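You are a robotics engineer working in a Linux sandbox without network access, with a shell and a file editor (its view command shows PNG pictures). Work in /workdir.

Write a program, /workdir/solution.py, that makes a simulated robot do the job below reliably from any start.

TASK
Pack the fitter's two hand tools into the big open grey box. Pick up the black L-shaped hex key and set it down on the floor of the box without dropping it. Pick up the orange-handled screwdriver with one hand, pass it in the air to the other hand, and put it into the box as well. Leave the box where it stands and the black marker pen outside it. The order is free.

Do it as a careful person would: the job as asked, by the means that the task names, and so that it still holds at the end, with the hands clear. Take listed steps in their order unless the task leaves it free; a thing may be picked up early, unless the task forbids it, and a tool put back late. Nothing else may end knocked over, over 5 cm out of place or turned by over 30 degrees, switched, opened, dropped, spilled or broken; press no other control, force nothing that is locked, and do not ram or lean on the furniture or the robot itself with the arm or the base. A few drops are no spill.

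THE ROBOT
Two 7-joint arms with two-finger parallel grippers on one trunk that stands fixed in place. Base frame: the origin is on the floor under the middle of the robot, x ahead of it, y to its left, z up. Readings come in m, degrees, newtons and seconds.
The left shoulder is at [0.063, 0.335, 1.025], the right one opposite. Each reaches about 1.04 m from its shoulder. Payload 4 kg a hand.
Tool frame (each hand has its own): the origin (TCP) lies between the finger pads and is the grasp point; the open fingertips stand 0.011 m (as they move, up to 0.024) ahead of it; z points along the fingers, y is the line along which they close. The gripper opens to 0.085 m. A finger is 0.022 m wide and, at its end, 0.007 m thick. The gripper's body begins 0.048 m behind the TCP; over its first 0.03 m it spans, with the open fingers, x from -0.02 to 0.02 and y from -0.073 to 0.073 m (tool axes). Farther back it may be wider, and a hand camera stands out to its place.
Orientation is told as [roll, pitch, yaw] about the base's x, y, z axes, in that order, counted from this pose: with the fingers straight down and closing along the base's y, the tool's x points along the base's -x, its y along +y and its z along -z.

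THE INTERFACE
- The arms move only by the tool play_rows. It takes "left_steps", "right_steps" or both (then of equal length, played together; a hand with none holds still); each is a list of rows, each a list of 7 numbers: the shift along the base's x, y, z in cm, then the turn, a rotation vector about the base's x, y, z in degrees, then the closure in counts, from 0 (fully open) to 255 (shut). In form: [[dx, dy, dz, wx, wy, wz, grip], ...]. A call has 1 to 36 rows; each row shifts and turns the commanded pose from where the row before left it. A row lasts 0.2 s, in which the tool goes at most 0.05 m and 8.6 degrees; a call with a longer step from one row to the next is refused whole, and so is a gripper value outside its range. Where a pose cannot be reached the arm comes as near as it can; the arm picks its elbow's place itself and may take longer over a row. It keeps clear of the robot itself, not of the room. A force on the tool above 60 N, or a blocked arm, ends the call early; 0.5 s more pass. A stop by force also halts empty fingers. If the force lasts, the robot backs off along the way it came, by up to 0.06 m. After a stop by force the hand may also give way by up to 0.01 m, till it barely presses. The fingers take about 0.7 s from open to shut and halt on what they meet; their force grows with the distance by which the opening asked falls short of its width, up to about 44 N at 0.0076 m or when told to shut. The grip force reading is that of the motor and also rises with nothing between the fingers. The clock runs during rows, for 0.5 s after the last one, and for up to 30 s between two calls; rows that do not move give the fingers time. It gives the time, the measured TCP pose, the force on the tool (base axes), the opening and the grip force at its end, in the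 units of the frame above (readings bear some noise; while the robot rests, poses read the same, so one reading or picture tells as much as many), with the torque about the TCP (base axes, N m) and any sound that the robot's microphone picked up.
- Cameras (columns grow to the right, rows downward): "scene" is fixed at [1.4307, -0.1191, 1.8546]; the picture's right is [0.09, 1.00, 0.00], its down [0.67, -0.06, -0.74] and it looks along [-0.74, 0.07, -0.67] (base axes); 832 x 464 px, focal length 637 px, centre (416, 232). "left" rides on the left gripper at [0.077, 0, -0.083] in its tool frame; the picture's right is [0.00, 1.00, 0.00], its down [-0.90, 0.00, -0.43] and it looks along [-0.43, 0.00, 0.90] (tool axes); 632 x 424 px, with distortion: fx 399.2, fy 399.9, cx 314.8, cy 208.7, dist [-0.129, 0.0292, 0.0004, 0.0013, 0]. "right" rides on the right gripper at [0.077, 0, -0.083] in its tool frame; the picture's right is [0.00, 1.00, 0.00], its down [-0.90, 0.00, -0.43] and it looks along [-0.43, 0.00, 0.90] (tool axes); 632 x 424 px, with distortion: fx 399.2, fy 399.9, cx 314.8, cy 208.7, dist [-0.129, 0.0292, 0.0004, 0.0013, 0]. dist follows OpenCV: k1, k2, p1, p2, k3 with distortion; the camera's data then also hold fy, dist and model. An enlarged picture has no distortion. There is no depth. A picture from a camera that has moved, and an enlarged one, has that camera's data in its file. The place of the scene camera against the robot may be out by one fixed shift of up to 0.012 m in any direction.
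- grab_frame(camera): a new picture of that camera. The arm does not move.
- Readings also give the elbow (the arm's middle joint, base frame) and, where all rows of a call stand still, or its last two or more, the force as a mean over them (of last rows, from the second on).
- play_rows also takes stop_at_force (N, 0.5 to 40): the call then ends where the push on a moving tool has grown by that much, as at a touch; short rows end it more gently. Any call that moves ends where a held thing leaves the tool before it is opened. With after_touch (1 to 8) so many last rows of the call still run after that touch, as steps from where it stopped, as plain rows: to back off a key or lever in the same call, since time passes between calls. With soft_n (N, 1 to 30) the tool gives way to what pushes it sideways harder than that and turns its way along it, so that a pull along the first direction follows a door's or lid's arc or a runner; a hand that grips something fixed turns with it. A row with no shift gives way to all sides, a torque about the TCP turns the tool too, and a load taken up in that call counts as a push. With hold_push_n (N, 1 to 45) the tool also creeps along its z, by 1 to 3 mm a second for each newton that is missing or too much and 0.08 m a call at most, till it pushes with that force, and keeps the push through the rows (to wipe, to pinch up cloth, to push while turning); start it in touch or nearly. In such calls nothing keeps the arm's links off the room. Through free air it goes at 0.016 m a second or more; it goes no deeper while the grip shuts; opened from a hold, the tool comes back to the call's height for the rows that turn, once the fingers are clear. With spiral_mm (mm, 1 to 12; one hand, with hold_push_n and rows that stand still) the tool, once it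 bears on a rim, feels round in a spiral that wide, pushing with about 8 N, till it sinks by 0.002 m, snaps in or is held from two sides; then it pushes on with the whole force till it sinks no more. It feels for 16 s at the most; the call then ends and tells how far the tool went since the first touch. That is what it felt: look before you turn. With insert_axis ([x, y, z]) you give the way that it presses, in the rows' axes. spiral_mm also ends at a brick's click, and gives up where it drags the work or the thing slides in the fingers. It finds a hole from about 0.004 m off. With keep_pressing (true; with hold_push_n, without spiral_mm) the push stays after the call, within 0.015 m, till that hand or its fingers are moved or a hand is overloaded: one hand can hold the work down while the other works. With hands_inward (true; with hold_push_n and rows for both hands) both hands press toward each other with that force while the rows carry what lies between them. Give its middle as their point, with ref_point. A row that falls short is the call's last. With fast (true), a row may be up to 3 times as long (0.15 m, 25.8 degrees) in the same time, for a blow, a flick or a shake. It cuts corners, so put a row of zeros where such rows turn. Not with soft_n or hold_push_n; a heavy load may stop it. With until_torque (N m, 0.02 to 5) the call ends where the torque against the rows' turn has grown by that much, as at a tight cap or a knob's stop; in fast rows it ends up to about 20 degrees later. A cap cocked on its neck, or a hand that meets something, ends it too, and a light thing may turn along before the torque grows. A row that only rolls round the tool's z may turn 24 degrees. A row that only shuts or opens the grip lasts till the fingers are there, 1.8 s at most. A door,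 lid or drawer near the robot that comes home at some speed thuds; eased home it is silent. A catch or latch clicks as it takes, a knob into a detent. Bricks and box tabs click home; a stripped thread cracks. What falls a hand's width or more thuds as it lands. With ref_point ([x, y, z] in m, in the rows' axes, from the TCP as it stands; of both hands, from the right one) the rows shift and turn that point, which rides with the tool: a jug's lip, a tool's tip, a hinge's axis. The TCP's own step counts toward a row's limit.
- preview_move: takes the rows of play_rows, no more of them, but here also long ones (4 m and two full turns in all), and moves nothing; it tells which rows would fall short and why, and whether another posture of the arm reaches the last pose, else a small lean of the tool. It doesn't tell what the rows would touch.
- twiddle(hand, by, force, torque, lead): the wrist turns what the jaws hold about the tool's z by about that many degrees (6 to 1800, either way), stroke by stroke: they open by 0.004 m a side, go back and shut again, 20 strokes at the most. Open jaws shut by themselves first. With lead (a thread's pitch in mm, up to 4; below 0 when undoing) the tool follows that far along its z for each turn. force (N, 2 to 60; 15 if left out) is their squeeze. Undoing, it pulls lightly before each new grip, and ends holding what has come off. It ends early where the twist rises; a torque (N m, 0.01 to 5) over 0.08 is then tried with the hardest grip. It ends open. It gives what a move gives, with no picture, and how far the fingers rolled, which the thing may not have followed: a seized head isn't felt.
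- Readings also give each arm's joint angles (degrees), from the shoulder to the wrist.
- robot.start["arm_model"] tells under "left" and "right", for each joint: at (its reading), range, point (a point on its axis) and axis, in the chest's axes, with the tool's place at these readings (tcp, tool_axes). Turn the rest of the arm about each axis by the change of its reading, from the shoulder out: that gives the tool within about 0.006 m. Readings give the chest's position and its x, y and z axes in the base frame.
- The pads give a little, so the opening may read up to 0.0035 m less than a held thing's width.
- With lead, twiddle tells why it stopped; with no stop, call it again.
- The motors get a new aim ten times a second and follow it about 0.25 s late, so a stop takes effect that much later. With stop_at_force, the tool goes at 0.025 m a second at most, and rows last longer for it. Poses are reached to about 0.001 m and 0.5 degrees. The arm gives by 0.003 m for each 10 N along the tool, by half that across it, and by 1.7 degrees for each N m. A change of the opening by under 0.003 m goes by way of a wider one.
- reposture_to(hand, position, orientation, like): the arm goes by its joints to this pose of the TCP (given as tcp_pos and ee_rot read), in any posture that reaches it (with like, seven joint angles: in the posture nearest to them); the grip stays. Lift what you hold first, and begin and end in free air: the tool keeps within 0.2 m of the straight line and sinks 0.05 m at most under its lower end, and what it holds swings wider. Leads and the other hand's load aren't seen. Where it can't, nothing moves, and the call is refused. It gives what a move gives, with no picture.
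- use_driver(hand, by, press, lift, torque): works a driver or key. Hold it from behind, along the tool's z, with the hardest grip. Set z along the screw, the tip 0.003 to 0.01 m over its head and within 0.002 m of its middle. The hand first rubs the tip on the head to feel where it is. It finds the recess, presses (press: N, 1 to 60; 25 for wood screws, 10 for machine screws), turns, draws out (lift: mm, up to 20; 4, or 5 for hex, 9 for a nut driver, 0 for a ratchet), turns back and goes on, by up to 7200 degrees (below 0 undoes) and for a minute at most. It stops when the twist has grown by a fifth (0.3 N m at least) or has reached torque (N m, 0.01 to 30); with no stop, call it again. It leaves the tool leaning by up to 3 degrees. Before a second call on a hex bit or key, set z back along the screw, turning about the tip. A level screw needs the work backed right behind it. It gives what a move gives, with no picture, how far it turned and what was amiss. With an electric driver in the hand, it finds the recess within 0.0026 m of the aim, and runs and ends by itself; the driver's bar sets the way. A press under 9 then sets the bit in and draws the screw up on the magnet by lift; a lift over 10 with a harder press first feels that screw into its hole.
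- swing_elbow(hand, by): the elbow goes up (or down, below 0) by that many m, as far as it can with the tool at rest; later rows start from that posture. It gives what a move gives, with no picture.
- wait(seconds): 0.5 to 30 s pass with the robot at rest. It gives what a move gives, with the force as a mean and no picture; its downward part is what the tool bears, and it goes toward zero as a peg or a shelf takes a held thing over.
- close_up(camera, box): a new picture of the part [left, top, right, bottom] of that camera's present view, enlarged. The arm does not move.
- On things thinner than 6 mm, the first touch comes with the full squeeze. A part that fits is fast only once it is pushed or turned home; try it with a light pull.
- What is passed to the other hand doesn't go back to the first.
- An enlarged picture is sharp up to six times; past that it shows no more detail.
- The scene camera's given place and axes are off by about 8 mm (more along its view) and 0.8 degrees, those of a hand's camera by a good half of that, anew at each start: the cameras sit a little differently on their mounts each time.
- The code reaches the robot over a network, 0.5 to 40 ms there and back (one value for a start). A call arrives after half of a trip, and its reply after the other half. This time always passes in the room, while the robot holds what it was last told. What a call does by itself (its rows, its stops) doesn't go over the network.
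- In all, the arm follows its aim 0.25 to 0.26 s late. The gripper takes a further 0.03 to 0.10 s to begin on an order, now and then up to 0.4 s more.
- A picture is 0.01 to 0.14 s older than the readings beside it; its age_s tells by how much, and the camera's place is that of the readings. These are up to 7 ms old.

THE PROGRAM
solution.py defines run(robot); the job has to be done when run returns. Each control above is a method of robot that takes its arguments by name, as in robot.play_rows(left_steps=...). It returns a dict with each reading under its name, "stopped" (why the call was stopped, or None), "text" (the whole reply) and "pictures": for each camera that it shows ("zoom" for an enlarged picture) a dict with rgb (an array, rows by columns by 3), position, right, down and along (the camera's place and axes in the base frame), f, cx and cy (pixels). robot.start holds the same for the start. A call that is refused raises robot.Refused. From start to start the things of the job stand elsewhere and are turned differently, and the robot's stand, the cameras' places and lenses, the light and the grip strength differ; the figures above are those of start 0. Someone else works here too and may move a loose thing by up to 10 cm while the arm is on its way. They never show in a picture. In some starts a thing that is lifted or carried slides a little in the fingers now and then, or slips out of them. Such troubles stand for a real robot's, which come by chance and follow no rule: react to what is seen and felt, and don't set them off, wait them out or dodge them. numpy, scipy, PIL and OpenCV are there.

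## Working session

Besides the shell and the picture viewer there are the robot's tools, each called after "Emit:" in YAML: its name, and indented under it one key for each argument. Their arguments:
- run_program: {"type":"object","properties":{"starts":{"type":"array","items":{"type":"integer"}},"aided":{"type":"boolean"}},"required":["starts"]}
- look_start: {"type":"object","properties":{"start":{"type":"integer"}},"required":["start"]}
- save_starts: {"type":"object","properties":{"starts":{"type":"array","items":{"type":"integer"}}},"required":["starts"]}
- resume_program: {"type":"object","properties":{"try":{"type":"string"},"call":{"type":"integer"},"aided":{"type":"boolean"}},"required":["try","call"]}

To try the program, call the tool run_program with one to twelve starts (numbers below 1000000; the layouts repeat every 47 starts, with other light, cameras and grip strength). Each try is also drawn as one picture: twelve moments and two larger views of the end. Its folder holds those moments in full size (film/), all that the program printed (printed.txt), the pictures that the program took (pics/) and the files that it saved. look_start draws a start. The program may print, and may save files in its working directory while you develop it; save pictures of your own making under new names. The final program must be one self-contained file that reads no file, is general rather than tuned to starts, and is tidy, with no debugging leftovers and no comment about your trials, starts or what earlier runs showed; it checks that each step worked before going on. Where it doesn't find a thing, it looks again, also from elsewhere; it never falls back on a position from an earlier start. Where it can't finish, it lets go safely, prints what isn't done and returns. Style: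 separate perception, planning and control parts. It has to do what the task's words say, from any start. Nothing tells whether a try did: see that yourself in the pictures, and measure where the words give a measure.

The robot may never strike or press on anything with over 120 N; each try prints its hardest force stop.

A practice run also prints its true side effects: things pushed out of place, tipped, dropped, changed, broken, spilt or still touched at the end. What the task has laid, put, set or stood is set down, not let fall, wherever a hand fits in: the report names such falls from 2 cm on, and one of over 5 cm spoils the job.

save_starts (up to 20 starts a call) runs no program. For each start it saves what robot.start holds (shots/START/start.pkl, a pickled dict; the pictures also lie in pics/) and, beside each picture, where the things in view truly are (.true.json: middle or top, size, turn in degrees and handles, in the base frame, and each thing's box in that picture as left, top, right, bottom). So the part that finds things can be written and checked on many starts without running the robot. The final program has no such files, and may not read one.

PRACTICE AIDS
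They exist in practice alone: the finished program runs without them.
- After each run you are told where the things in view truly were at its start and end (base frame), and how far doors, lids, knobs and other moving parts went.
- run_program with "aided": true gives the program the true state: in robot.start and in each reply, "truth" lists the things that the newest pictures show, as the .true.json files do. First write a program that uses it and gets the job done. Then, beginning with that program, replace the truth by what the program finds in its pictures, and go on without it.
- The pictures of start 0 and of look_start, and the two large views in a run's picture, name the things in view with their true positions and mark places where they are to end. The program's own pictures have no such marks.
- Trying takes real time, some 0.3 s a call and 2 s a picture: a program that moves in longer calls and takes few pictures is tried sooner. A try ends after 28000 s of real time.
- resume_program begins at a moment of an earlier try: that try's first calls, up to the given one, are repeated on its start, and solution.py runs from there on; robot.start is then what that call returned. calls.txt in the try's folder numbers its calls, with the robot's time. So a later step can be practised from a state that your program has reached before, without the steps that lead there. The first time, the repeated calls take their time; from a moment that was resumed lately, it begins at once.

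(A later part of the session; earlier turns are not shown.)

```bash
cd /workdir; ls; ls dev; wc -l src/*.py; diff -r src dev/src_038 | head -300
```

```text
build.sh
dev
pics
runs
shots
solution.py
src
start0
a.png
b.png
base.py
data.py
debug.py
drop.py
ed.py
ex1.py
ex2.py
ex3.py
ex_arm.py
ex_pinch.py
ex_untwist.py
exp1.py
force43.py
kin0.py
lib.py
m0.png
m12.png
m18.png
m6.png
map0.pkl
map1.pkl
map10.pkl
map11.pkl
map12.pkl
map13.pkl
map14.pkl
map15.pkl
map16.pkl
map17.pkl
map18.pkl
map19.pkl
map2.pkl
map3.pkl
map4.pkl
map5.pkl
map6.pkl
map7.pkl
map8.pkl
map9.pkl
ml.png
montage.py
mount0.pkl
mount1.pkl
mount10.pkl
mount11.pkl
mount12.pkl
mount13.pkl
mount14.pkl
mount15.pkl
mount16.pkl
mount17.pkl
mount18.pkl
mount19.pkl
mount2.pkl
mount3.pkl
mount4.pkl
mount5.pkl
mount6.pkl
mount7.pkl
mount8.pkl
mount9.pkl
mr.png
o1.txt
short.py
src_019
src_025
src_027
src_033
src_038
sum.py
t_16.py
t_32.py
t_42.py
t_7.py
t_cal.py
t_clear.py
t_far.py
t_find.py
t_fp.py
t_fp2.py
t_gap.py
t_hh.py
t_hh2.py
t_kd.py
t_look.py
t_map.py
t_mem.py
t_plan.py
t_rel.py
t_seg.py
t_sep.py
t_slide.py
t_tight.py
t_wall.py
v1.py
v2.py
    16 src/00_head.py
   179 src/10_shapes.py
    47 src/12_tools.py
   168 src/20_view.py
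   381 src/22_find.py
    72 src/24_map.py
   307 src/30_plan.py
   309 src/32_grasp.py
   120 src/40_control.py
   494 src/50_task.py
  2093 total
diff -r src/32_grasp.py dev/src_038/32_grasp.py
88,101c88,89
< def picking_costs(arms, room, shape, lying, shifts, most):
<     """A rough cost, up to `most`, of picking a tool up at one of its best spots after each of the shifts."""
<     least = np.full(len(shifts), most)
<     for spot, arm in product(shape.spots[:2], arms):
<         hands, costs = grasps_at(shape, spot, lying, (0,))
<         hold, which = combinations(range(len(costs)), range(len(shifts)))
<         hands, body = hands[hold].shifted(shifts[which]), hand_spheres(spot.opening)
<         ways = Approaches(arm, room, hands, -STAND_OFF * hands.R[..., 2], costs[hold], body, 0.016, most)
<         least = np.minimum(least, ways.bounds.reshape(len(costs), -1).min(axis=0))
<     return least
< 
< 
< def ways_out(arms, room, shape, lying):
<     """The level shifts that take a tool into the open or within reach, best first, and their costs."""
---
> def ways_out(room, shape, lying):
>     """The level shifts that take a tool that is hemmed in into the open, and their costs."""
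103c91
<     sides, lengths = combinations(np.radians(np.arange(0, 360, 10)), (0.05, 0.09, 0.14, 0.2))
---
>     sides, lengths = combinations(np.radians(np.arange(0, 360, 20)), (0.05, 0.09))
105c93
<     paths = np.linspace(0, np.pad(shifts, ((0, 0), (0, 1))), 16, axis=1)
---
>     paths = np.linspace(0, np.pad(shifts, ((0, 0), (0, 1))), 10, axis=1)
109,115c97,99
<     picking = picking_costs(arms, room, shape, lying, shifts, 4.0)
<     useful = (picking < 4) | (freedom[:, -1] > freedom[:, 0] + 0.006) & (lengths < 0.1)
<     useful &= least.min(axis=1) > np.minimum(least[:, 0] - 0.003, 0.02)
<     useful &= lying.out(shape.middle)[0] + shifts[:, 0] > room.bench.front + 0.07
<     costs = 8 * lengths + 40 * (0.05 - freedom[:, -1]) + picking
<     order = np.flatnonzero(useful)[np.argsort(costs[useful])]
<     return shifts[order], costs[order]
---
>     useful = (least.min(axis=1) > np.minimum(least[:, 0] - 0.003, 0.02)) & (freedom[:, -1] > freedom[:, 0] + 0.006)
>     useful &= lying.out(shape.middle)[0] + shifts[:, 0] > room.bench.front + 0.04
>     return shifts[useful], (4 * lengths + 40 * (0.05 - freedom[:, -1]))[useful]
121c105
<     The flat key is pressed down with an edge of the shut fingers; the round screwdriver is pinched, if only lightly.
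---
>     The flat key is pressed down with shut fingers; the round screwdriver is pinched, if only lightly.
125c109,110
<         which, top, quarters, lean = combinations(range(len(shifts)), range(len(tops)), range(4), (0.26, 0.5, 0.75))
---
>         leans = np.radians((15, 30, 45))
>         which, top, flip, lean = combinations(range(len(shifts)), range(len(tops)), (0, np.pi), leans)
127c112
<         upright = Pose.turned(UP, np.arctan2(ahead[:, 1], ahead[:, 0]) + quarters * np.pi / 2).R @ TOOL_DOWN
---
>         upright = Pose.turned(UP, np.arctan2(ahead[:, 1], ahead[:, 0]) + flip).R @ TOOL_DOWN
129c114
<         edge = np.c_[-np.sign(np.round(R[:, 2, :2], 3)) * (0.011, 0.007), np.full(len(R), tip_reach(0))]
---
>         edge = np.c_[-0.011 * np.sign(R[:, 2, 0]), 0 * lean, np.full(len(R), tip_reach(0))]
131,132c116
<         off_middle = np.linalg.norm(tops[top] - lying.out(shape.middle), axis=1)
<         yield 0, hands, which, lean ** 2 + 15 * off_middle + quarters % 2
---
>         yield 0, hands, which, lean ** 2 + 15 * np.linalg.norm(tops[top] - lying.out(shape.middle), axis=1)
141,142c125,126
<     """The best way to slide a tool to where it can be picked up: the approach, the fingers' gap and the shift."""
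<     all_shifts, all_costs = ways_out(arms, room, shape, lying)
---
>     """The best way to slide a tool into the open: the approach, the fingers' gap and the shift; or None."""
>     shifts, shift_costs = ways_out(room, shape, lying)
144,160c128,134
<     for first in range(0, len(all_shifts), 8):
<         shifts, shift_costs = all_shifts[first:first + 8], all_costs[first:first + 8]
<         for (gap, hands, which, costs), arm in product(sliding_holds(shape, lying, shifts), arms):
<             backs, halves, body = -STAND_OFF * hands.R[..., 2], (costs + shift_costs[which]) / 2, hand_spheres(gap)
<             starts = Approaches(arm, room, hands, backs, halves, body, 0.016, lowest)
<             halves = np.where(np.isfinite(starts.bounds), halves, np.inf)
<             ends = Approaches(arm, room, hands.shifted(shifts[which]), backs, halves, body, 0.016, lowest)
< 
<             def cost(i):
<                 on_the_way = arm.solve(hands[i].shifted(np.outer(np.linspace(0.1, 0.9, 7), shifts[which[i]])))[0]
<                 return starts.cost(i) + ends.cost(i) + crowding(room.clearance(arm, on_the_way, body).min(), 0.01)
< 
<             index, total = cheapest(starts.bounds + ends.bounds, cost, 150)
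<             if total < lowest:
<                 best, lowest = (starts.take(index, total), gap, shifts[which[index]]), total
<         if lowest < shift_costs[-1] + 6:
<             break
---
>     for (gap, hands, which, costs), arm in product(sliding_holds(shape, lying, shifts) if len(shifts) else (), arms):
>         backs, halves = -STAND_OFF * hands.R[..., 2], (costs + shift_costs[which]) / 2
>         starts, ends = (Approaches(arm, room, poses, backs, halves, hand_spheres(gap), 0.016, lowest)
>                         for poses in (hands, hands.shifted(shifts[which])))
>         index, total = cheapest(starts.bounds + ends.bounds, lambda i: starts.cost(i) + ends.cost(i))
>         if total < lowest:
>             best, lowest = (starts.take(index, total), gap, shifts[which[index]]), total
diff -r src/50_task.py dev/src_038/50_task.py
290c290
<         plan = plan_slide(list(self.arms.values()), self.room(but=tool), tool.shape, tool.lying)
---
>         plan = plan_slide(self.arms.values(), self.room(but=tool), tool.shape, tool.lying)
```

```bash
cd /workdir; cat src/32_grasp.py; cat /tmp/t.py; cat /tmp/t2.py; cat dev/t_42.py
```

```text
# ---------------------------------------------------------------- picking, passing, putting down

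@dataclass
class Grip:
    """How a hand holds a tool: at which spot, and the tool's pose in the hand's frame."""
    shape: Shape
    spot: Spot
    pose: Pose

    @property
    def spheres(self):
        return placed(self.pose, self.shape.spheres)

    @property
    def body(self):
        return np.r_[hand_spheres(self.spot.width), self.spheres]


def finger_room(hands, spheres, gap):
    """The least gap between the spheres and the hand, for each of the hand's poses."""
    low, high = np.swapaxes(hand_blocks(gap), 0, 1)
    points = hands.inverse().out(spheres[:, :3])[:, :, None]
    outside = np.maximum(np.maximum(low - points, points - high), 0)
    return (np.linalg.norm(outside, axis=-1) - spheres[:, 3:]).min(axis=(1, 2))


def grasps_at(shape, spot, lying, rolls, slack=0.0):
    """The hand's poses on a spot of a tool that lies there, with the lowest fingertip on the ground.

    Returns the poses and their costs; these are infinite where the bite falls short by over `slack`.
    """
    flip, pitch, roll = combinations((1, -1), np.radians((0, -12, 12, -24, 24, -34, 34, -44, 44)), np.radians(rolls))
    rod = unit(lying.R @ spot.rod * (1, 1, 0))
    upright = Pose.turned(UP, np.arctan2(flip * rod[1], flip * rod[0])).R @ TOOL_DOWN
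    R = turn(np.outer(roll, rod)) @ upright @ turn(np.outer(pitch, (0, 1, 0)))
    sideways, downward = R[:, 2, 0], R[:, 2, 2]
    height = shape.height + lying.R[2] @ (spot.point - shape.middle)
    lowest = (R[:, 2] @ hand_spheres(spot.opening)[:, :3].T).min(axis=1)
    chord = np.minimum(height / np.maximum(np.abs(sideways), 1e-6), 0.022)
    x = -np.sign(sideways) * (0.022 - chord) / 2
    z = (height + lowest - sideways * x) / downward
    hands = Pose(lying.out(np.array(spot.point)) - rotate(R, np.c_[x, 0 * x, z]), R)
    lack = spot.bite - (tip_reach(spot.opening) - z)
    costs = spot.cost + 3 * pitch ** 2 + 6 * roll ** 2 + 300 * np.maximum(lack, 0)
    costs += crowding(finger_room(hands, placed(lying, shape.spheres), spot.opening), 0.006)
    return hands, np.where(lack < slack, costs, np.inf)


def grip_from(shape, spot, hand, lying):
    """The grip that a hand gets which has touched the ground at this pose, has risen and has shut."""
    pose = hand.shifted(tip_growth(spot) * UP).inverse() @ lying
    return Grip(shape, spot, upright_in_hand(pose) if shape is DRIVER else pose)


def tip_growth(spot):
    """How far the fingertips swing forward as they shut on a spot."""
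    return tip_reach(spot.width) - tip_reach(spot.opening)


def upright_in_hand(pose):
    """The round screwdriver's pose in a hand, rolled so that its z points back toward the wrist."""
    axis = pose.R[:, 0]
    across = unit(np.cross(axis, UP))
    return Pose(pose.p, np.c_[axis, across, np.cross(axis, across)])


def plan_pick(arms, room, shape, lying, then):
    """The best way to take a tool: the approach and the spot, or None.

    then(arm, grip, most) gives the cost of going on with a grip; above `most` it needn't be exact.
    """
    best, lowest = None, np.inf
    for spot, arm in product(sorted(shape.spots, key=lambda spot: spot.cost), arms):
        if lowest < spot.cost + 0.05:
            break
        hands, costs = grasps_at(shape, spot, lying, shape.rolls)
        body = hand_spheres(spot.opening)
        ways = Approaches(arm, room, hands, -STAND_OFF * hands.R[..., 2], costs, body, 0.016, lowest)
        for i in np.argsort(ways.bounds):
            total = ways.cost(i) if ways.bounds[i] < lowest - 0.05 else np.inf
            if total < lowest:
                total += then(arm, grip_from(shape, spot, hands[i], lying), lowest - total)
            if total < lowest:
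                best, lowest = (ways.take(i, total), spot), total
    return best


def picking_costs(arms, room, shape, lying, shifts, most):
    """A rough cost, up to `most`, of picking a tool up at one of its best spots after each of the shifts."""
    least = np.full(len(shifts), most)
    for spot, arm in product(shape.spots[:2], arms):
        hands, costs = grasps_at(shape, spot, lying, (0,))
        hold, which = combinations(range(len(costs)), range(len(shifts)))
        hands, body = hands[hold].shifted(shifts[which]), hand_spheres(spot.opening)
        ways = Approaches(arm, room, hands, -STAND_OFF * hands.R[..., 2], costs[hold], body, 0.016, most)
        least = np.minimum(least, ways.bounds.reshape(len(costs), -1).min(axis=0))
    return least


def ways_out(arms, room, shape, lying):
    """The level shifts that take a tool into the open or within reach, best first, and their costs."""
    spheres = placed(lying, shape.spheres)
    sides, lengths = combinations(np.radians(np.arange(0, 360, 10)), (0.05, 0.09, 0.14, 0.2))
    shifts = lengths[:, None] * heading(sides)
    paths = np.linspace(0, np.pad(shifts, ((0, 0), (0, 1))), 16, axis=1)
    gaps = np.minimum(room.gaps(spheres + paths[:, :, None]), 0.05)
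    least = gaps.min(axis=2)
    freedom = (least + np.average(gaps, axis=2, weights=spheres[:, 3])) / 2
    picking = picking_costs(arms, room, shape, lying, shifts, 4.0)
    useful = (picking < 4) | (freedom[:, -1] > freedom[:, 0] + 0.006) & (lengths < 0.1)
    useful &= least.min(axis=1) > np.minimum(least[:, 0] - 0.003, 0.02)
    useful &= lying.out(shape.middle)[0] + shifts[:, 0] > room.bench.front + 0.07
    costs = 8 * lengths + 40 * (0.05 - freedom[:, -1]) + picking
    order = np.flatnonzero(useful)[np.argsort(costs[useful])]
    return shifts[order], costs[order]


def sliding_holds(shape, lying, shifts):
    """Yields the fingers' gap, poses of the hand, the index of the shift that each is for, and their costs.

    The flat key is pressed down with an edge of the shut fingers; the round screwdriver is pinched, if only lightly.
    """
    if shape is KEY:
        tops = lying.out(shape.spheres[::2, :3]) + KEY_RADIUS * UP
        which, top, quarters, lean = combinations(range(len(shifts)), range(len(tops)), range(4), (0.26, 0.5, 0.75))
        ahead = unit(shifts[which])
        upright = Pose.turned(UP, np.arctan2(ahead[:, 1], ahead[:, 0]) + quarters * np.pi / 2).R @ TOOL_DOWN
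        R = turn(lean[:, None] * np.cross(UP, ahead)) @ upright
        edge = np.c_[-np.sign(np.round(R[:, 2, :2], 3)) * (0.011, 0.007), np.full(len(R), tip_reach(0))]
        hands = Pose(tops[top] - rotate(R, edge) - 0.004 * ahead, R)
        off_middle = np.linalg.norm(tops[top] - lying.out(shape.middle), axis=1)
        yield 0, hands, which, lean ** 2 + 15 * off_middle + quarters % 2
    else:
        for spot in shape.spots:
            hands, costs = grasps_at(shape, spot, lying, (*shape.rolls, -43, 43), slack=0.004 + 0.2 * spot.width)
            hold, which = combinations(np.flatnonzero(np.isfinite(costs)), range(len(shifts)))
            yield spot.opening, hands[hold], which, costs[hold]


def plan_slide(arms, room, shape, lying):
    """The best way to slide a tool to where it can be picked up: the approach, the fingers' gap and the shift."""
    all_shifts, all_costs = ways_out(arms, room, shape, lying)
    best, lowest = None, np.inf
    for first in range(0, len(all_shifts), 8):
        shifts, shift_costs = all_shifts[first:first + 8], all_costs[first:first + 8]
        for (gap, hands, which, costs), arm in product(sliding_holds(shape, lying, shifts), arms):
            backs, halves, body = -STAND_OFF * hands.R[..., 2], (costs + shift_costs[which]) / 2, hand_spheres(gap)
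            starts = Approaches(arm, room, hands, backs, halves, body, 0.016, lowest)
            halves = np.where(np.isfinite(starts.bounds), halves, np.inf)
            ends = Approaches(arm, room, hands.shifted(shifts[which]), backs, halves, body, 0.016, lowest)

            def cost(i):
                on_the_way = arm.solve(hands[i].shifted(np.outer(np.linspace(0.1, 0.9, 7), shifts[which[i]])))[0]
                return starts.cost(i) + ends.cost(i) + crowding(room.clearance(arm, on_the_way, body).min(), 0.01)

            index, total = cheapest(starts.bounds + ends.bounds, cost, 150)
            if total < lowest:
                best, lowest = (starts.take(index, total), gap, shifts[which[index]]), total
        if lowest < shift_costs[-1] + 6:
            break
    return best


def plan_lift(arm, room, hand, grip):
    """The shift that takes a tool, just clear of the ground, up and away from things and edges."""
    slant, side = combinations((0, 0.25, 0.6, 1.1), np.radians(np.arange(0, 360, 45)))
    lifts = 0.07 * (UP + slant[:, None] * heading(side))
    bounds = 0.4 * slant + arm.solve(hand.shifted(lifts))[1]

    def cost(i):
        poses = hand.shifted(np.outer(np.linspace(0.15, 1, 7), lifts[i]))
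        tight = np.clip(1 - room.gaps(placed(poses, grip.body), 0.015).min(axis=1) / 0.015, 0, None)
        middles = (poses @ grip.pose).out(grip.shape.middle[None])[:, 0]
        return bounds[i] + 4 * np.mean(tight ** 2) + room.risk(middles).mean()

    best, _ = cheapest(bounds, cost)
    return lifts[best or 0]


def landings(grip, ground):
    """The hand's poses that bring a held tool onto the ground with its middle over the origin, and their costs.

    The tool lies flat or, so that a leaning hand can stay higher, touches the ground with one end.
    """
    roll, dip = combinations(np.radians((0, -10, 10, -20, 20, -28, 28, -35, 35, -43, 43)),
                             np.radians((0, -6, 6, -12, 12, -18, 18, -25, 25, -33, 33, -42, 42)))
    as_picked = Pose.turned((1, 0, 0), 0.0 if grip.pose.R[2, 2] < 0 else np.pi)
    tools = Pose.turned((0, 1, 0), dip) @ Pose.turned((1, 0, 0), roll) @ as_picked
    hands = tools @ grip.pose.inverse()
    middles = tools.out(np.array([grip.shape.middle, np.median(grip.shape.spheres[:, :3], axis=0)]))
    lowest = (placed(hands, grip.body) @ (0, 0, 1, -1)).min(axis=1)
    fall = middles[..., 2].max(axis=1) - lowest - grip.shape.height
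    costs = 100 * fall + 8 * (fall > 0.016) + 2 * roll ** 2 + 0.5 * (dip != 0) + 2 * (1 + hands.R[:, 2, 2])
    hands = hands.shifted(np.c_[-middles[:, 0, :2], ground - lowest])
    kind, yaw = combinations(np.flatnonzero((fall < 0.042) & (hands.R[:, 2, 2] < -0.6)), np.radians(range(0, 360, 15)))
    return Pose.turned(UP, yaw) @ hands[kind], costs[kind]


def plan_put(arm, room, grip, places, costs, ground, rise, wanted, most=np.inf):
    """The best way to set a held tool down with its middle over one of the places, or None."""
    hands, turn_costs = landings(grip, ground)
    turned, place = np.nonzero(arm.reaches(hands[:, None].shifted(places), but_for=0.025))
    order, best = np.argsort(turn_costs[turned] + costs[place]), None
    for batch in np.split(order, range(200, len(order), 800)):
        batch, slant = combinations(batch, (0, 0.3, 0.55))
        totals = turn_costs[turned[batch]] + costs[place[batch]] + 0.05 * slant
        if not len(batch) or most < 1.2 * totals[0] + (0.4 if best else 0):
            break
        goals = hands[turned[batch]].shifted(places[place[batch]])
        goals = goals.shifted(arm.pull_into_reach(goals))
        backs = rise * (UP + slant[:, None] * (goals.R[..., 2] / goals.R[:, 2:, 2] - UP))
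        totals[(slant > 0) & (goals.R[:, 2, 2] < -0.99)] = np.inf
        ways = Approaches(arm, room, goals, backs, totals, grip.body, wanted, most)
        index, cost = cheapest(ways.bounds, ways.cost, 30)
        if cost < most:
            best, most = ways.take(index, cost), cost
    return best


def depth_to_spare(room, goal, grip):
    """How far below its goal a hand may feel for the ground without meeting anything else."""
    depths = np.arange(0.004, 0.025, 0.002)
    hands = placed(goal.shifted(-np.outer(depths, UP)), hand_spheres(grip.spot.width))
    clear = room.gaps(hands).min(axis=1) > LEAST_ROOM
    return depths[np.cumprod(clear[1:]).sum()]


def plan_packing(arm, room, grip, most=np.inf):
    """The best way to set a held tool down on the floor of the box, or None."""
    x, y = combinations(np.linspace(-0.125, 0.125, 11), np.linspace(-0.075, 0.075, 7))
    places = room.box.out(np.c_[x, y, 0 * x]) * (1, 1, 0)
    return plan_put(arm, room, grip, places, 20 * (x ** 2 + y ** 2), BOX_FLOOR_Z, BOX_HEIGHT + 0.026, 0.04, most)


def plan_relay(arm, other, room, grip):
    """The best way to set a held tool down on the bench within the other arm's reach, or None."""
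    x, y = combinations(room.bench.front + np.arange(0.07, 0.3, 0.03), np.arange(-0.3, 0.3, 0.03))
    places = np.c_[x, y, 0 * x]
    stretch = np.linalg.norm(places[:, :2] - other.shoulder[:2], axis=1)
    fit = (room.risk(places) < 0.3) & (box_distance(room.box, places, BOX_RIM_OUT) > 0.06)
    costs = 8 * np.maximum(stretch - 0.6, 0)
    return plan_put(arm, room, grip, places[fit], costs[fit], BENCH_Z, 0.07, 0.07) if fit.any() else None


def taking_grips(failed):
    """The grips, best first and with their costs, that the second hand can get on the screwdriver."""
    lying, grips = Pose.flat(0, 0, 0, 0.0), []
    for spot in DRIVER_SPOTS:
        hands, costs = grasps_at(DRIVER, spot, lying, (0,))
        for i, cost in enumerate(costs):
            grip = grip_from(DRIVER, spot, hands[i], lying)
            grips.append((cost + sum(DRIVER.apart(grip.pose, other.pose) < 0.05 for other in failed), grip))
    return sorted(grips, key=lambda entry: entry[0])


def room_between(given, taken):
    """The least gap between the hands, a quarter turn apart, as the taker comes and the giver draws back."""
    def passing(moving, gap, standing, width):
        path = moving.shifted(np.outer(np.linspace(0, -0.06, 7), moving.R[:, 2]))
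        return finger_room(path, placed(standing, hand_spheres(width)), gap).min()

    giver, taker = given.pose.inverse(), Pose.turned((1, 0, 0), np.pi / 2) @ taken.pose.inverse()
    return min(passing(taker, taken.spot.opening, giver, given.spot.width),
               passing(giver, given.spot.width + LETTING_GO, taker, taken.spot.width))


def plan_meeting(giver, taker, room, now, given, taken):
    """Where the two hands meet in the air, a quarter turn apart round the screwdriver.

    Returns the giver's and the taker's approach, or None.
    """
    x, y, z, yaw, side, lean = combinations(
        room.bench.front + np.array([0.05, 0.11, 0.17]), np.arange(-0.3, 0.21, 0.06), (0.1, 0.15, 0.21, 0.27),
        np.radians(np.arange(0, 360, 20)), (1, -1), np.radians((45, 25, 65)))
    middles = np.c_[x, y, BENCH_Z + z]
    level = Pose.flat(*middles.T, yaw).nudged([*-DRIVER.middle, 0, 0, 0])
    giving = level @ Pose.turned((1, 0, 0), side * lean) @ given.pose.inverse()
    taking = level @ Pose.turned((1, 0, 0), side * (lean - np.pi / 2)) @ taken.pose.inverse()
    shoulders = giver.shoulder - taker.shoulder
    apart = (giver.to_wrist(giving) - taker.to_wrist(taking) + shoulders) @ unit(shoulders)
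    costs = 6 * z + 2 * room.risk(middles) + 2 * (lean - np.pi / 4) ** 2 + 3 * (0.44 - apart)
    costs += box_distance(room.box, middles, BOX_RIM_OUT) < 0.05
    costs[(apart < 0.15) | ~giver.reaches(giving) | ~taker.reaches(taking)] = np.inf
    pick = np.argsort(costs)[:2500]
    gives, takes = (Approaches(arm, room, poses[pick], -STAND_OFF * poses.R[pick, :, 2], costs[pick] / 2, body, 0.04)
                    for arm, poses, body in ((giver, giving, given.body), (taker, taking, hand_spheres(FULL_GAP))))
    travel = 0.25 * np.abs(gives.postures[1] - now).max(axis=1)

    def cost(i):
        own, far = (arm.links(ways.postures[1:, i])[0, :, :3] for arm, ways in ((giver, gives), (taker, takes)))
        return gives.cost(i) + takes.cost(i) + travel[i] + crowding(cKDTree(own).query(far)[0].min() - 0.13, 0.1)

    index, total = cheapest(gives.bounds + takes.bounds + travel, cost)
    return None if index is None else (gives.take(index, total), takes.take(index, total))


def plan_pass(giver, taker, room, now, given, failed):
    """A grip with which the second hand can pack the screwdriver, and the hands' approaches; or None."""
    best, lowest = None, np.inf
    for total, taken in taking_grips(failed):
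        if total < lowest - 0.05:
            total += crowding(room_between(given, taken) - 0.002, 0.01)
        packing = total < lowest - 0.05 and plan_packing(taker, room, taken, lowest - total + 0.4)
        meeting = packing and plan_meeting(giver, taker, room, now, given, taken)
        if meeting:
            total += max(packing.cost - 0.5, 0) + max(meeting[0].cost - 1.5, 0)
            if total < lowest:
                best, lowest = (taken, *meeting), total
    return best
exec(open('/workdir/dev/t_42.py').read().split("if __name__=='__main__':\n    box")[0])
for run in sys.argv[1:]:
    box,arms,D,K,b=state2(run); room=Room(b,box); t=time.time()
    sh,c=ways_out(arms,room,KEY,K.pose); print(np.c_[np.degrees(np.arctan2(sh[:,1],sh[:,0])),np.linalg.norm(sh,axis=1),c][:12].T,time.time()-t)
    q=plan_slide(arms,room,KEY,K.pose)
    print(q and ('slide',br(q[0]),'y-tilt %.0f'%np.degrees(np.arcsin(q[0].goal.R[2,1])),q[1],q[2],K.pose.into(q[0].goal.out(np.array([0,0,.025]))),np.degrees(q[0].posture).round()),'%.1fs'%(time.time()-t),flush=True)
exec(open('/workdir/dev/t_42.py').read().split("if __name__=='__main__':\n    box")[0])
box,arms,D,K,b=state2(sys.argv[1]); room=Room(b,box); shape,lying=KEY,K.pose
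spheres = placed(lying, shape.spheres)
sides, lengths = combinations(np.radians(np.arange(140, 200, 10)), (0.05, 0.09, 0.14, 0.2,.25))
shifts = lengths[:, None] * heading(sides)
paths = np.linspace(0, np.pad(shifts, ((0, 0), (0, 1))), 16, axis=1)
gaps = np.minimum(room.gaps(spheres + paths[:, :, None]), 0.05); least = gaps.min(axis=2)
print(least[0,0]); print((1000*least.min(axis=1)).reshape(-1,5).round(0))
print(picking_costs(arms, room, shape, lying, shifts, 20.0).reshape(-1,5))
for sh in shifts:
    l=lying.shifted(sh); p=plan_pick(arms,room,KEY,l,lambda *a:0); print(p and '%.1f/%s'%(p[0].cost,p[1].point[:2]),end=' | ')
print()
for i,sh in enumerate(shifts):
    gap,hands,which,costs=next(sliding_holds(shape,lying,sh[None])); body=hand_spheres(0); arm=arms[1]
    ok=arm.reaches(hands); res=[]
    for j in np.flatnonzero(ok):
        P=hands[j].shifted(np.outer(np.linspace(0,1,9),sh)); g=room.gaps(placed(P,body)).min(axis=1); res.append((g.min(),g[0],j))
    if res: g,g0,j=max(res); print('%3.0f %.2f best %.0f start %.0f top %d q %d lean %d'%(np.degrees(sides[i]),lengths[i],1000*g,1000*g0,j//12,j%12//3,j%3))
exec(open('/workdir/dev/t_32.py').read().split("if __name__")[0])
import os
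def state2(run):
    f=f'/tmp/{run}.pkl'
    if not os.path.exists(f):
        s,L,V,box,arms,views,D,K,b=state(run)
        pk=[v for n,c,v,st,_ in V if st[:1]==['look_behind']]
        sp=[placed(D.pose,DRIVER.spheres),placed(K.pose,KEY.spheres)]
        b.add(pk,box,sp); pickle.dump(({k:v for k,v in s.items() if k!='pictures'},box,D,K,b),open(f,'wb'))
    s,box,D,K,b=pickle.load(open(f,'rb')); return box,[Arm(s,h) for h in HANDS],D,K,b
if __name__=='__main__':
    box,arms,D,K,b=state2(sys.argv[1]); room=Room(b,box)
    draw(b,[placed(K.pose,KEY.spheres)],'/tmp/map32.png',c=(.82,-.12),r=.2)
    print(K.pose.p,np.degrees(K.pose.yaw),K.pose.R[2,2])
    for spot in KEY.spots:
        hands,costs=grasps_at(KEY,spot,K.pose,(0,))
        g=room.gaps(placed(hands,hand_spheres(spot.opening))).min(axis=1)
        print(spot.point,' '.join('%3.0f/%3.0f'%(1000*a,1000*(WRIST_REACH-np.linalg.norm(arms[1].to_wrist(hands[i])))) for i,a in enumerate(g[:9])))
    sh,c=ways_out(room,KEY,K.pose); print(np.c_[sh,c])
```

```bash
cd /workdir; cat src/50_task.py
```

```text
# =====================================================================================
# The job
# =====================================================================================

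SURVEY_DISTANCE, CLOSE_DISTANCE = 0.42, 0.32
BENCH_SURVEY = ((0.52, 0.10), (0.48, -0.10), (0.48, -0.40), (0.72, -0.40), (0.72, -0.12), (0.58, -0.25))
BENCH_FRINGE = ((0.55, -0.62), (0.55, 0.42), (0.92, -0.15), (0.92, -0.45))
BOX_SURVEY = ((0.72, 0.18), (0.92, 0.18), (0.58, 0.15), (0.75, 0.38), (0.75, -0.05))
NARROW_GAP = 0.02    # for empty fingers in tight places
SURE = 0.2           # the support at which a sighting needs no further look
MOST_SETBACKS = 12   # with one tool, before it is given up
MOST_STEPS = 70


@dataclass(eq=False)
class Tool:
    """One of the two tools, and what is known of it."""
    shape: Shape
    find: Callable
    lying: Pose = None      # where it was seen to lie, as long as that is believed
    guess: Pose = None      # where to look for it first
    holder: str = None
    grip: Grip = None
    receiver: str = None    # the hand that it was passed to
    set_down: bool = False  # whether it was last let go of on the floor of the box
    relayed: bool = False   # whether it was ever put on the bench for a new grip
    setbacks: int = 0       # in all
    failures: int = 0       # since a hand last took it
    doubted: list = field(default_factory=list)       # places where a close look didn't find it
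    failed_grips: list = field(default_factory=list)  # that the second hand tried in vain

    @property
    def needs_passing(self):
        return self.shape is DRIVER and self.receiver is None

    def believe(self, sightings, least=0.0, doubting=True):
        """Takes the likeliest of the sightings for the tool's place. Returns whether there is one."""
        seen = best_of([likeliest(self.shape, sightings, self.guess, self.doubted if doubting else ())], least)
        self.lying = seen and seen.pose
        self.guess = self.lying or self.guess
        return seen is not None

    def taken(self, hand, grip):
        self.holder, self.grip, self.lying, self.set_down, self.failures = hand, grip, None, False, 0

    def left(self, guess):
        self.holder, self.grip, self.lying, self.guess = None, None, None, guess


class Job:
    def __init__(self, robot):
        self.controls = Controls(robot)
        self.arms = {hand: Arm(robot.start, hand) for hand in HANDS}
        self.tools = [Tool(KEY, find_key), Tool(DRIVER, find_driver)]
        self.bench, self.box, self.box_in_scene = BenchMap(), None, None
        self.box_known = self.bench_known = self.inspection_due = False

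    # ------------------------------------------------------------ what is where

    def held_by(self, hand):
        return next((tool for tool in self.tools if tool.holder == hand), None)

    def packed(self, tool):
        return tool.set_down and tool.lying is not None and ground_under(self.box, tool.lying.p) == BOX_FLOOR_Z

    def body(self, hand):
        tool = self.held_by(hand)
        return tool.grip.body if tool else hand_spheres(round(self.controls.gap(hand), 2))

    def lying_spheres(self, but=None):
        return [placed(tool.lying, tool.shape.spheres) for tool in self.tools if tool.lying and tool is not but]

    def room(self, but=None):
        """The bench, the box and the tools that lie about."""
        return Room(self.bench, self.box, self.lying_spheres(but))

    def room_for(self, hand):
        """The same with the other arm, as it stands."""
        other = other_hand(hand)
        return self.room().including(placed(self.controls.pose(other), self.body(other)),
                                     self.arms[other].links(self.controls.posture(other)[None])[0])

    def check_hold(self, hand):
        """Raises a setback if the hand has lost the tool that it should hold."""
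        tool = self.held_by(hand)
        if tool and self.controls.gap(hand) < 0.0015:
            self.controls.set_gap(hand, NARROW_GAP)
            tool.left(laid_flat(self.box, self.controls.pose(hand) @ tool.grip.pose, tool.shape))
            raise Setback(f"the {tool.shape.name} slipped out of the {hand} hand")

    # ------------------------------------------------------------ moving about

    def travel(self, hand, posture):
        """Goes through free air to a posture; where the arm strays from the plan, it plans anew."""
        arm, controls, tool, room = self.arms[hand], self.controls, self.held_by(hand), self.room_for(hand)
        if not tool and room.clearance(arm, np.array([controls.posture(hand), posture]), self.body(hand)).min() < 0.025:
            controls.set_gap(hand, NARROW_GAP)
        load = tool.grip.pose.out(tool.shape.middle) if tool else None
        for _ in range(6):
            *legs, last = legs_of(plan_route(arm, room, controls.posture(hand), posture, self.body(hand), load))
            if all(self.follow(hand, leg, 0.6) for leg in legs) and self.follow(hand, last, 1.2):
                return
        raise Setback(f"the {hand} arm didn't get where it was sent")

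    def follow(self, hand, leg, leeway):
        """Plays a leg of a route. Returns whether the hand got to its end, with no joint further off than that."""
        controls = self.controls
        poses, joints, _ = self.arms[hand].forward(leg)
        stopped = controls.play(hand, poses)
        self.check_hold(hand)
        if stopped:
            raise Setback(f"the {hand} arm was stopped on its way")
        if np.abs(controls.posture(hand) - leg[-1]).max() > 0.35:
            controls.raise_elbow(hand, joints[-1, 3, 2])
        if 0.005 < controls.miss(hand, poses[-1]) < 0.03:
            controls.straight(hand, poses[-1])
        self.check_hold(hand)
        return controls.miss(hand, poses[-1]) < 0.01 and np.abs(controls.posture(hand) - leg[-1]).max() < leeway

    def rest(self, hand):
        arm, poses = self.arms[hand], resting_poses(self.arms[hand])
        if np.linalg.norm(self.controls.pose(hand).p - poses.p[0]) > 0.02:
            now, costs = self.controls.posture(hand), np.zeros(len(poses.p))
            self.travel(hand, plan_pose(arm, self.room_for(hand), now, poses, costs, self.body(hand)))

    def go_to_entry(self, way):
        self.arms[way.hand].tried.append(way.goal)
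        self.rest(other_hand(way.hand))
        self.travel(way.hand, way.posture)

    def look_here(self, hand):
        """Takes a picture; an empty hand first opens out of its camera's way, if it has room."""
        posture, wide = self.controls.posture(hand)[None], hand_spheres(FULL_GAP)
        if not self.held_by(hand) and self.room_for(hand).clearance(self.arms[hand], posture, wide)[0] > 0.008:
            self.controls.set_gap(hand, FULL_GAP)
        return self.controls.look(hand)

    def look_at(self, target, distance=SURVEY_DISTANCE, spin=np.pi):
        """Looks down at a point with the nearer hand."""
        hand = "left" if target[1] > -0.02 else "right"
        self.rest(other_hand(hand))
        body = self.body(hand) if self.held_by(hand) else hand_spheres(FULL_GAP)
        now = self.controls.posture(hand)
        self.travel(hand, plan_look(self.arms[hand], self.room_for(hand), now, target, distance, body, spin))
        return self.look_here(hand)

    def looks(self, places, z=BENCH_Z, **how):
        """Yields a view of each place that a camera can be brought over."""
        for place in places:
            try:
                yield self.look_at(np.r_[place[:2], z], **how)
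            except Setback as setback:
                print(f"A look was left out: {setback}.")

    # ------------------------------------------------------------ looking for things

    def locate_box(self):
        """Finds the box roughly with the scene camera, then exactly from above."""
        rough = find_box(self.controls.look("scene"))
        places = [box.p for box in (self.box, rough and rough.pose) if box] + list(BOX_SURVEY)
        found = []
        while places and not best_of(found, 0.85):
            place = places.pop(0)
            for view in self.looks([place], BOX_RIM_Z - 0.03):
                found.append(best_of([find_box(view, np.array(place))], 0.7))
                if found[-1] and sum(map(bool, found)) < 3:
                    places.insert(0, found[-1].pose.p)
        if not any(found):
            raise Setback("the box wasn't found", weight=MOST_SETBACKS)
        box = best_of(found).pose
        for tool in filter(self.packed, self.tools):
            if np.linalg.norm(box.p - self.box.p) > SAME_PLACE:
                tool.left(tool.lying.shifted(box.p - self.box.p))
        self.box, self.box_known = box, True
        self.box_in_scene = rough.pose if rough and np.linalg.norm(rough.pose.p - box.p) < 0.06 else None

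    def box_is_in_place(self):
        """Asks the scene camera whether the box still stands where it was found."""
        if self.box_in_scene and box_has_moved(self.controls.look("scene"), self.box_in_scene):
            self.box_known = False
        return self.box_known

    def survey(self):
        """Looks over the bench from several places; finds the tools and what stands round them."""
        views = list(self.looks(BENCH_SURVEY))
        for tool in self.tools:
            if not self.packed(tool):
                tool.believe([tool.find(view, self.box) for view in views], SURE)
        self.bench = BenchMap()
        self.bench.add(views, self.box, self.lying_spheres())
        self.bench_known = True

    def search(self, tool):
        """Looks for a tool where it should be, then in the box and all over the bench."""
        first = [tool.guess.out(tool.shape.middle)] if tool.guess else []
        rounds = ((first, np.pi, tool.guess), (first, np.pi / 2, tool.guess),
                  ([self.box.p, *BENCH_SURVEY], np.pi, None), (BENCH_FRINGE, np.pi, None))
        views, sightings = [], []
        for places, spin, expected in rounds:
            for view in self.looks(places, spin=spin):
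                views.append(view)
                sightings.append(tool.find(view, self.box, expected))
                if tool.believe(sightings, SURE):
                    break
            if tool.lying:
                break
        if tool.lying and ground_under(self.box, tool.lying.p) == BENCH_Z:
            self.bench.add(views, self.box, self.lying_spheres())
        if not tool.believe(sightings):
            raise Setback(f"the {tool.shape.name} wasn't found", weight=MOST_SETBACKS // 2)

    def look_behind(self, tool, places):
        """Looks straight down beside a tool that is hemmed in; from further off, the room there is hidden."""
        self.bench.examined += places
        was, views = tool.lying, list(self.looks(places, distance=CLOSE_DISTANCE))
        seen = tool.believe([tool.find(view, self.box, was) for view in views], 1.5 * SURE, doubting=False)
        if not seen or tool.shape.apart(tool.lying, was) > SAME_PLACE:
            tool.doubted.append(was)
            raise Setback(f"the {tool.shape.name} isn't where it was")
        self.bench.add(views, self.box, self.lying_spheres())

    def inspect(self):
        """Looks into the box; a tool that isn't seen there has to be searched for."""
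        self.inspection_due = False
        if not self.box_is_in_place():
            self.locate_box()
        for view in self.looks([self.box.p]):
            for tool in filter(self.packed, self.tools):
                tool.believe([tool.find(view, self.box, tool.guess)], SURE)

    # ------------------------------------------------------------ picking up

    def best_pick(self, tool):
        """The best way to take the tool, judged also by what has to follow it; or None."""
        room, relay_cost = self.room(but=tool), 30 if tool.relayed else 8
        stretch = {hand: np.linalg.norm((self.box.p - arm.shoulder)[:2]) for hand, arm in self.arms.items()}
        near, far = sorted(HANDS, key=stretch.get)

        def then(arm, grip, most):
            if tool.needs_passing:
                return 0 if arm.hand == far else np.interp(stretch[far], (0.7, 0.95), (0, relay_cost))
            if tool.receiver == other_hand(arm.hand):
                return 2 * relay_cost
            plan = plan_packing(arm, room, grip, min(most, relay_cost))
            return plan.cost if plan else relay_cost

        return plan_pick([self.arms[near], self.arms[far]], room, tool.shape, tool.lying, then)

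    def look_for(self, tool, hand):
        """Looks for a tool, near where it should be, from where the hand stands. Returns whether it is seen."""
        return tool.believe([tool.find(self.look_here(hand), self.box, tool.guess)], SURE / 2, doubting=False)

    def back_off(self, tool, way, why):
        """Gives up an approach, and looks what has become of the tool."""
        self.controls.straight(way.hand, way.entry)
        self.look_for(tool, way.hand)
        raise Setback(why)

    def come_down_on(self, tool, way, gap):
        """Looks at the tool from an approach's entry, then feels down to its goal, corrected by that look.

        Returns the corrected approach.
        """
        controls, hand, shape, planned_for = self.controls, way.hand, tool.shape, tool.lying
        self.go_to_entry(way)
        if not self.look_for(tool, hand):
            tool.doubted.append(planned_for)
            raise Setback(f"the {shape.name} isn't where it was")
        way = way.moved(tool.lying @ planned_for.inverse())
        if shape.apart(tool.lying, planned_for) > SAME_PLACE:
            raise Setback(f"the {shape.name} lies elsewhere than it seemed to")
        if self.room(but=tool).gaps(placed(way.goal, hand_spheres(gap))).min() < LEAST_ROOM - 0.001:
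            raise Setback(f"the {shape.name} lies closer to other things than it seemed to")

        controls.set_gap(hand, gap)
        controls.straight(hand, way.entry)
        if controls.come_to(hand, way.short_of_goal(0.008)):
            controls.feel_down(hand, way.goal, 0.004)
        if controls.pose(hand).p[2] - way.goal.p[2] > 0.003:
            self.back_off(tool, way, f"the {hand} hand met something on its way to the {shape.name}")
        return way

    def fetch(self, tool):
        """Picks the tool up or, where the fingers can't get round it, first slides it into the open."""
        plan, hidden = self.best_pick(tool), self.bench.blind_spots(placed(tool.lying, tool.shape.spheres))
        if hidden and (plan is None or tool.failures):
            return self.look_behind(tool, hidden)
        if plan:
            return self.pick(tool, *plan)
        plan = plan_slide(list(self.arms.values()), self.room(but=tool), tool.shape, tool.lying)
        if plan:
            return self.slide(tool, *plan)
        tool.doubted.append(tool.lying)
        tool.lying = None
        raise Setback(f"no way for the fingers to get at the {tool.shape.name}")

    def slide(self, tool, way, gap, shift):
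        """Draws the tool along the ground: pinched if the fingers come open, else pressed under them."""
        controls, hand = self.controls, way.hand
        way = self.come_down_on(tool, way, gap)
        if gap:
            controls.set_gap(hand, 0)
            if controls.gap(hand) < 0.002:
                controls.set_gap(hand, gap)
                self.back_off(tool, way, f"the {hand} hand didn't get to pinch the {tool.shape.name}")
            controls.straight(hand, controls.pose(hand).shifted(0.002 * UP))
        else:
            controls.bear_down(hand, 6)
        controls.straight(hand, controls.pose(hand).shifted(shift), 0.005, stop_at_force=12)
        controls.set_gap(hand, gap)
        done = (controls.pose(hand).p - way.goal.p) * (1, 1, 0)
        controls.straight(hand, way.entry.shifted(done), 0.012)
        tool.left(tool.lying.shifted(done))

    def pick(self, tool, way, spot):
        controls, hand, shape = self.controls, way.hand, tool.shape
        way = self.come_down_on(tool, way, spot.opening)
        if shape is KEY:
            controls.bear_down(hand, 1.5)  # the thin key escapes from under fingertips that don't touch the ground
        if not still_there(controls.look(hand), shape, tool.lying) and tool.failures < 3:
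            self.back_off(tool, way, f"the {shape.name} isn't between the fingers")
        if not controls.shut_on(hand, spot.width):
            controls.set_gap(hand, spot.opening)
            tool.doubted.append(tool.lying)
            self.back_off(tool, way, f"the {hand} hand missed the {shape.name}")
        tool.taken(hand, grip_from(shape, spot, way.goal, tool.lying))
        if tool.receiver != hand:
            tool.receiver = None

        lift = plan_lift(self.arms[hand], self.room(), controls.pose(hand), tool.grip)
        start = controls.pose(hand).shifted(0.008 * UP)
        for goal, step in ((start, 0.005), (start.shifted(lift), 0.012)):
            controls.straight(hand, goal, step)
            self.check_hold(hand)

    # ------------------------------------------------------------ passing on

    def pass_on(self, tool, grip, giving, taking):
        controls, planned_for = self.controls, tool.grip.pose
        giver, taker = giving.hand, taking.hand
        self.arms[giver].tried.append(giving.goal)
        self.rest(taker)
        self.travel(giver, self.arms[giver].solve(giving.goal[None])[0][0])
        controls.set_gap(taker, FULL_GAP)
        self.travel(taker, taking.posture)

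        views, hand = [controls.look(giver), controls.look(taker)], controls.pose(giver)
        self.check_hold(giver)
        seen = find_held_driver(views, hand, hand @ planned_for)
        if seen is None:
            raise Setback(f"the screwdriver isn't seen in the {giver} hand")
        tool.grip = Grip(DRIVER, tool.grip.spot, hand.inverse() @ seen.pose)
        if DRIVER.apart(tool.grip.pose, planned_for) > 0.03 or room_between(tool.grip, grip) < LEAST_ROOM:
            raise Setback(f"the screwdriver has slid in the {giver} hand")
        taking = taking.moved(seen.pose @ (giving.goal @ planned_for).inverse())

        controls.set_gap(taker, grip.spot.opening)
        controls.straight(taker, taking.entry)
        if not (controls.come_to(taker, taking.goal) and controls.shut_on(taker, grip.spot.width)):
            controls.set_gap(taker, grip.spot.opening)
            controls.straight(taker, taking.entry)
            tool.failed_grips.append(grip)
            self.check_hold(giver)
            raise Setback(f"the {taker} hand didn't get hold of the screwdriver")
        controls.set_gap(giver, controls.gap(giver) + LETTING_GO)
        tool.taken(taker, grip)
        tool.receiver = taker
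        controls.straight(giver, giving.entry, 0.012)
        self.check_hold(taker)

    # ------------------------------------------------------------ putting down

    def carry_on(self, tool):
        """Passes a held tool on or packs it; where that can't be done, it goes onto the bench for a new grip."""
        if tool.failures < 4 and tool.needs_passing:
            giver, taker = self.arms[tool.holder], self.arms[other_hand(tool.holder)]
            plan = plan_pass(giver, taker, self.room(), self.controls.posture(giver.hand), tool.grip, tool.failed_grips)
            if plan:
                return self.pass_on(tool, *plan)
        elif tool.failures < 4:
            way = plan_packing(self.arms[tool.holder], self.room(), tool.grip)
            if way:
                return self.pack(tool, way)
        tool.setbacks += 2
        tool.relayed = True
        self.set_aside(tool)

    def pack(self, tool, way):
        self.go_to_entry(way)
        if not self.box_is_in_place():
            raise Setback("the box has been moved")
        self.put_down(tool, way)
        tool.set_down = self.inspection_due = True

    def set_aside(self, tool):
        other = self.arms[other_hand(tool.holder)]
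        way = plan_relay(self.arms[tool.holder], other, self.room(), tool.grip)
        if way is None:
            raise Setback(f"no place to set the {tool.shape.name} down")
        self.go_to_entry(way)
        self.put_down(tool, way)

    def put_down(self, tool, way):
        """Lowers the tool from the entry till it is felt to rest, lets go, draws back and looks at it."""
        controls, hand = self.controls, way.hand

        def height():
            return controls.pose(hand).p[2] - way.goal.p[2]

        touched = controls.straight(hand, way.short_of_goal(0.01), stop_at_force=5)
        if height() > 0.02:
            self.check_hold(hand)
        elif not touched:
            touched = controls.feel_down(hand, way.goal, depth_to_spare(self.room(), way.goal, tool.grip))
        if 0.006 < height() < 0.06:
            controls.straight(hand, way.goal, 0.002, stop_at_force=8)  # a tool that hangs askew is levelled
        if height() > (0.02 if touched else 0):  # a tool that pivots in the fingers lands without being felt
            controls.straight(hand, way.entry)
            self.check_hold(hand)
            self.box_known = False
            raise Setback(f"the {tool.shape.name} didn't come down where the ground should be")

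        pose = controls.pose(hand)
        if abs(pose.R[2, 1]) > 0.1:
            controls.straight(hand, pose.shifted(0.007 * abs(pose.R[2, 1]) * UP), 0.002)
        controls.set_gap(hand, controls.gap(hand) + 0.014)
        tool.left(laid_flat(self.box, pose @ tool.grip.pose, tool.shape))
        controls.straight(hand, controls.pose(hand).shifted(-0.012 * pose.R[:, 2]), 0.005)
        controls.straight(hand, way.entry, 0.015)
        self.look_for(tool, hand)

    # ------------------------------------------------------------ the whole job

    def next_tool(self):
        """The tool to work on: one in a hand, else the one that has given the least trouble."""
        due = [tool for tool in self.tools if tool.holder or not self.packed(tool) and tool.setbacks < MOST_SETBACKS]
        return min(due, key=lambda tool: (tool.holder is None, not tool.set_down, tool.failures // 4), default=None)

    def advance(self, tool):
        """Does the next step."""
        if tool is None:
            self.inspect()
        elif not self.box_known and tool.setbacks < MOST_SETBACKS:
            self.locate_box()
        elif tool.holder:
            self.carry_on(tool)
        elif not self.bench_known:
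            self.survey()
        elif tool.lying is None:
            self.search(tool)
        else:
            self.fetch(tool)

    def work(self):
        for _ in range(MOST_STEPS):
            tool = self.next_tool()
            if tool is None and not self.inspection_due:
                return
            setback = attempt(partial(self.advance, tool))
            if setback and tool:
                tool.setbacks += setback.weight
                tool.failures += 1
                if tool.holder is None and tool.failures % 3 == 0:
                    self.box_known = self.bench_known = False

    def finish(self):
        """Sets down what is still held, takes the hands out of the way and tells how things stand."""
        for tool in self.tools * 2:
            if tool.holder:
                attempt(partial(self.set_aside, tool))
        for hand in HANDS * 2:
            attempt(partial(self.rest, hand))
        for tool in self.tools:
            name = tool.shape.name
            print(f"The {name} is packed." if self.packed(tool) else f"Not done: the {name} isn't packed.")


def attempt(step):
    """Runs a step. Prints and returns the setback that ended it, if one did."""
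    try:
        step()
        return None
    except Setback as raised:
        setback = raised
    except (ValueError, IndexError, cv2.error) as error:
        setback = Setback(f"a picture or a plan couldn't be worked out ({error})", weight=2)
    print(f"Setback: {setback}.")
    return setback


def run(robot):
    job = Job(robot)
    job.work()
    job.finish()
```

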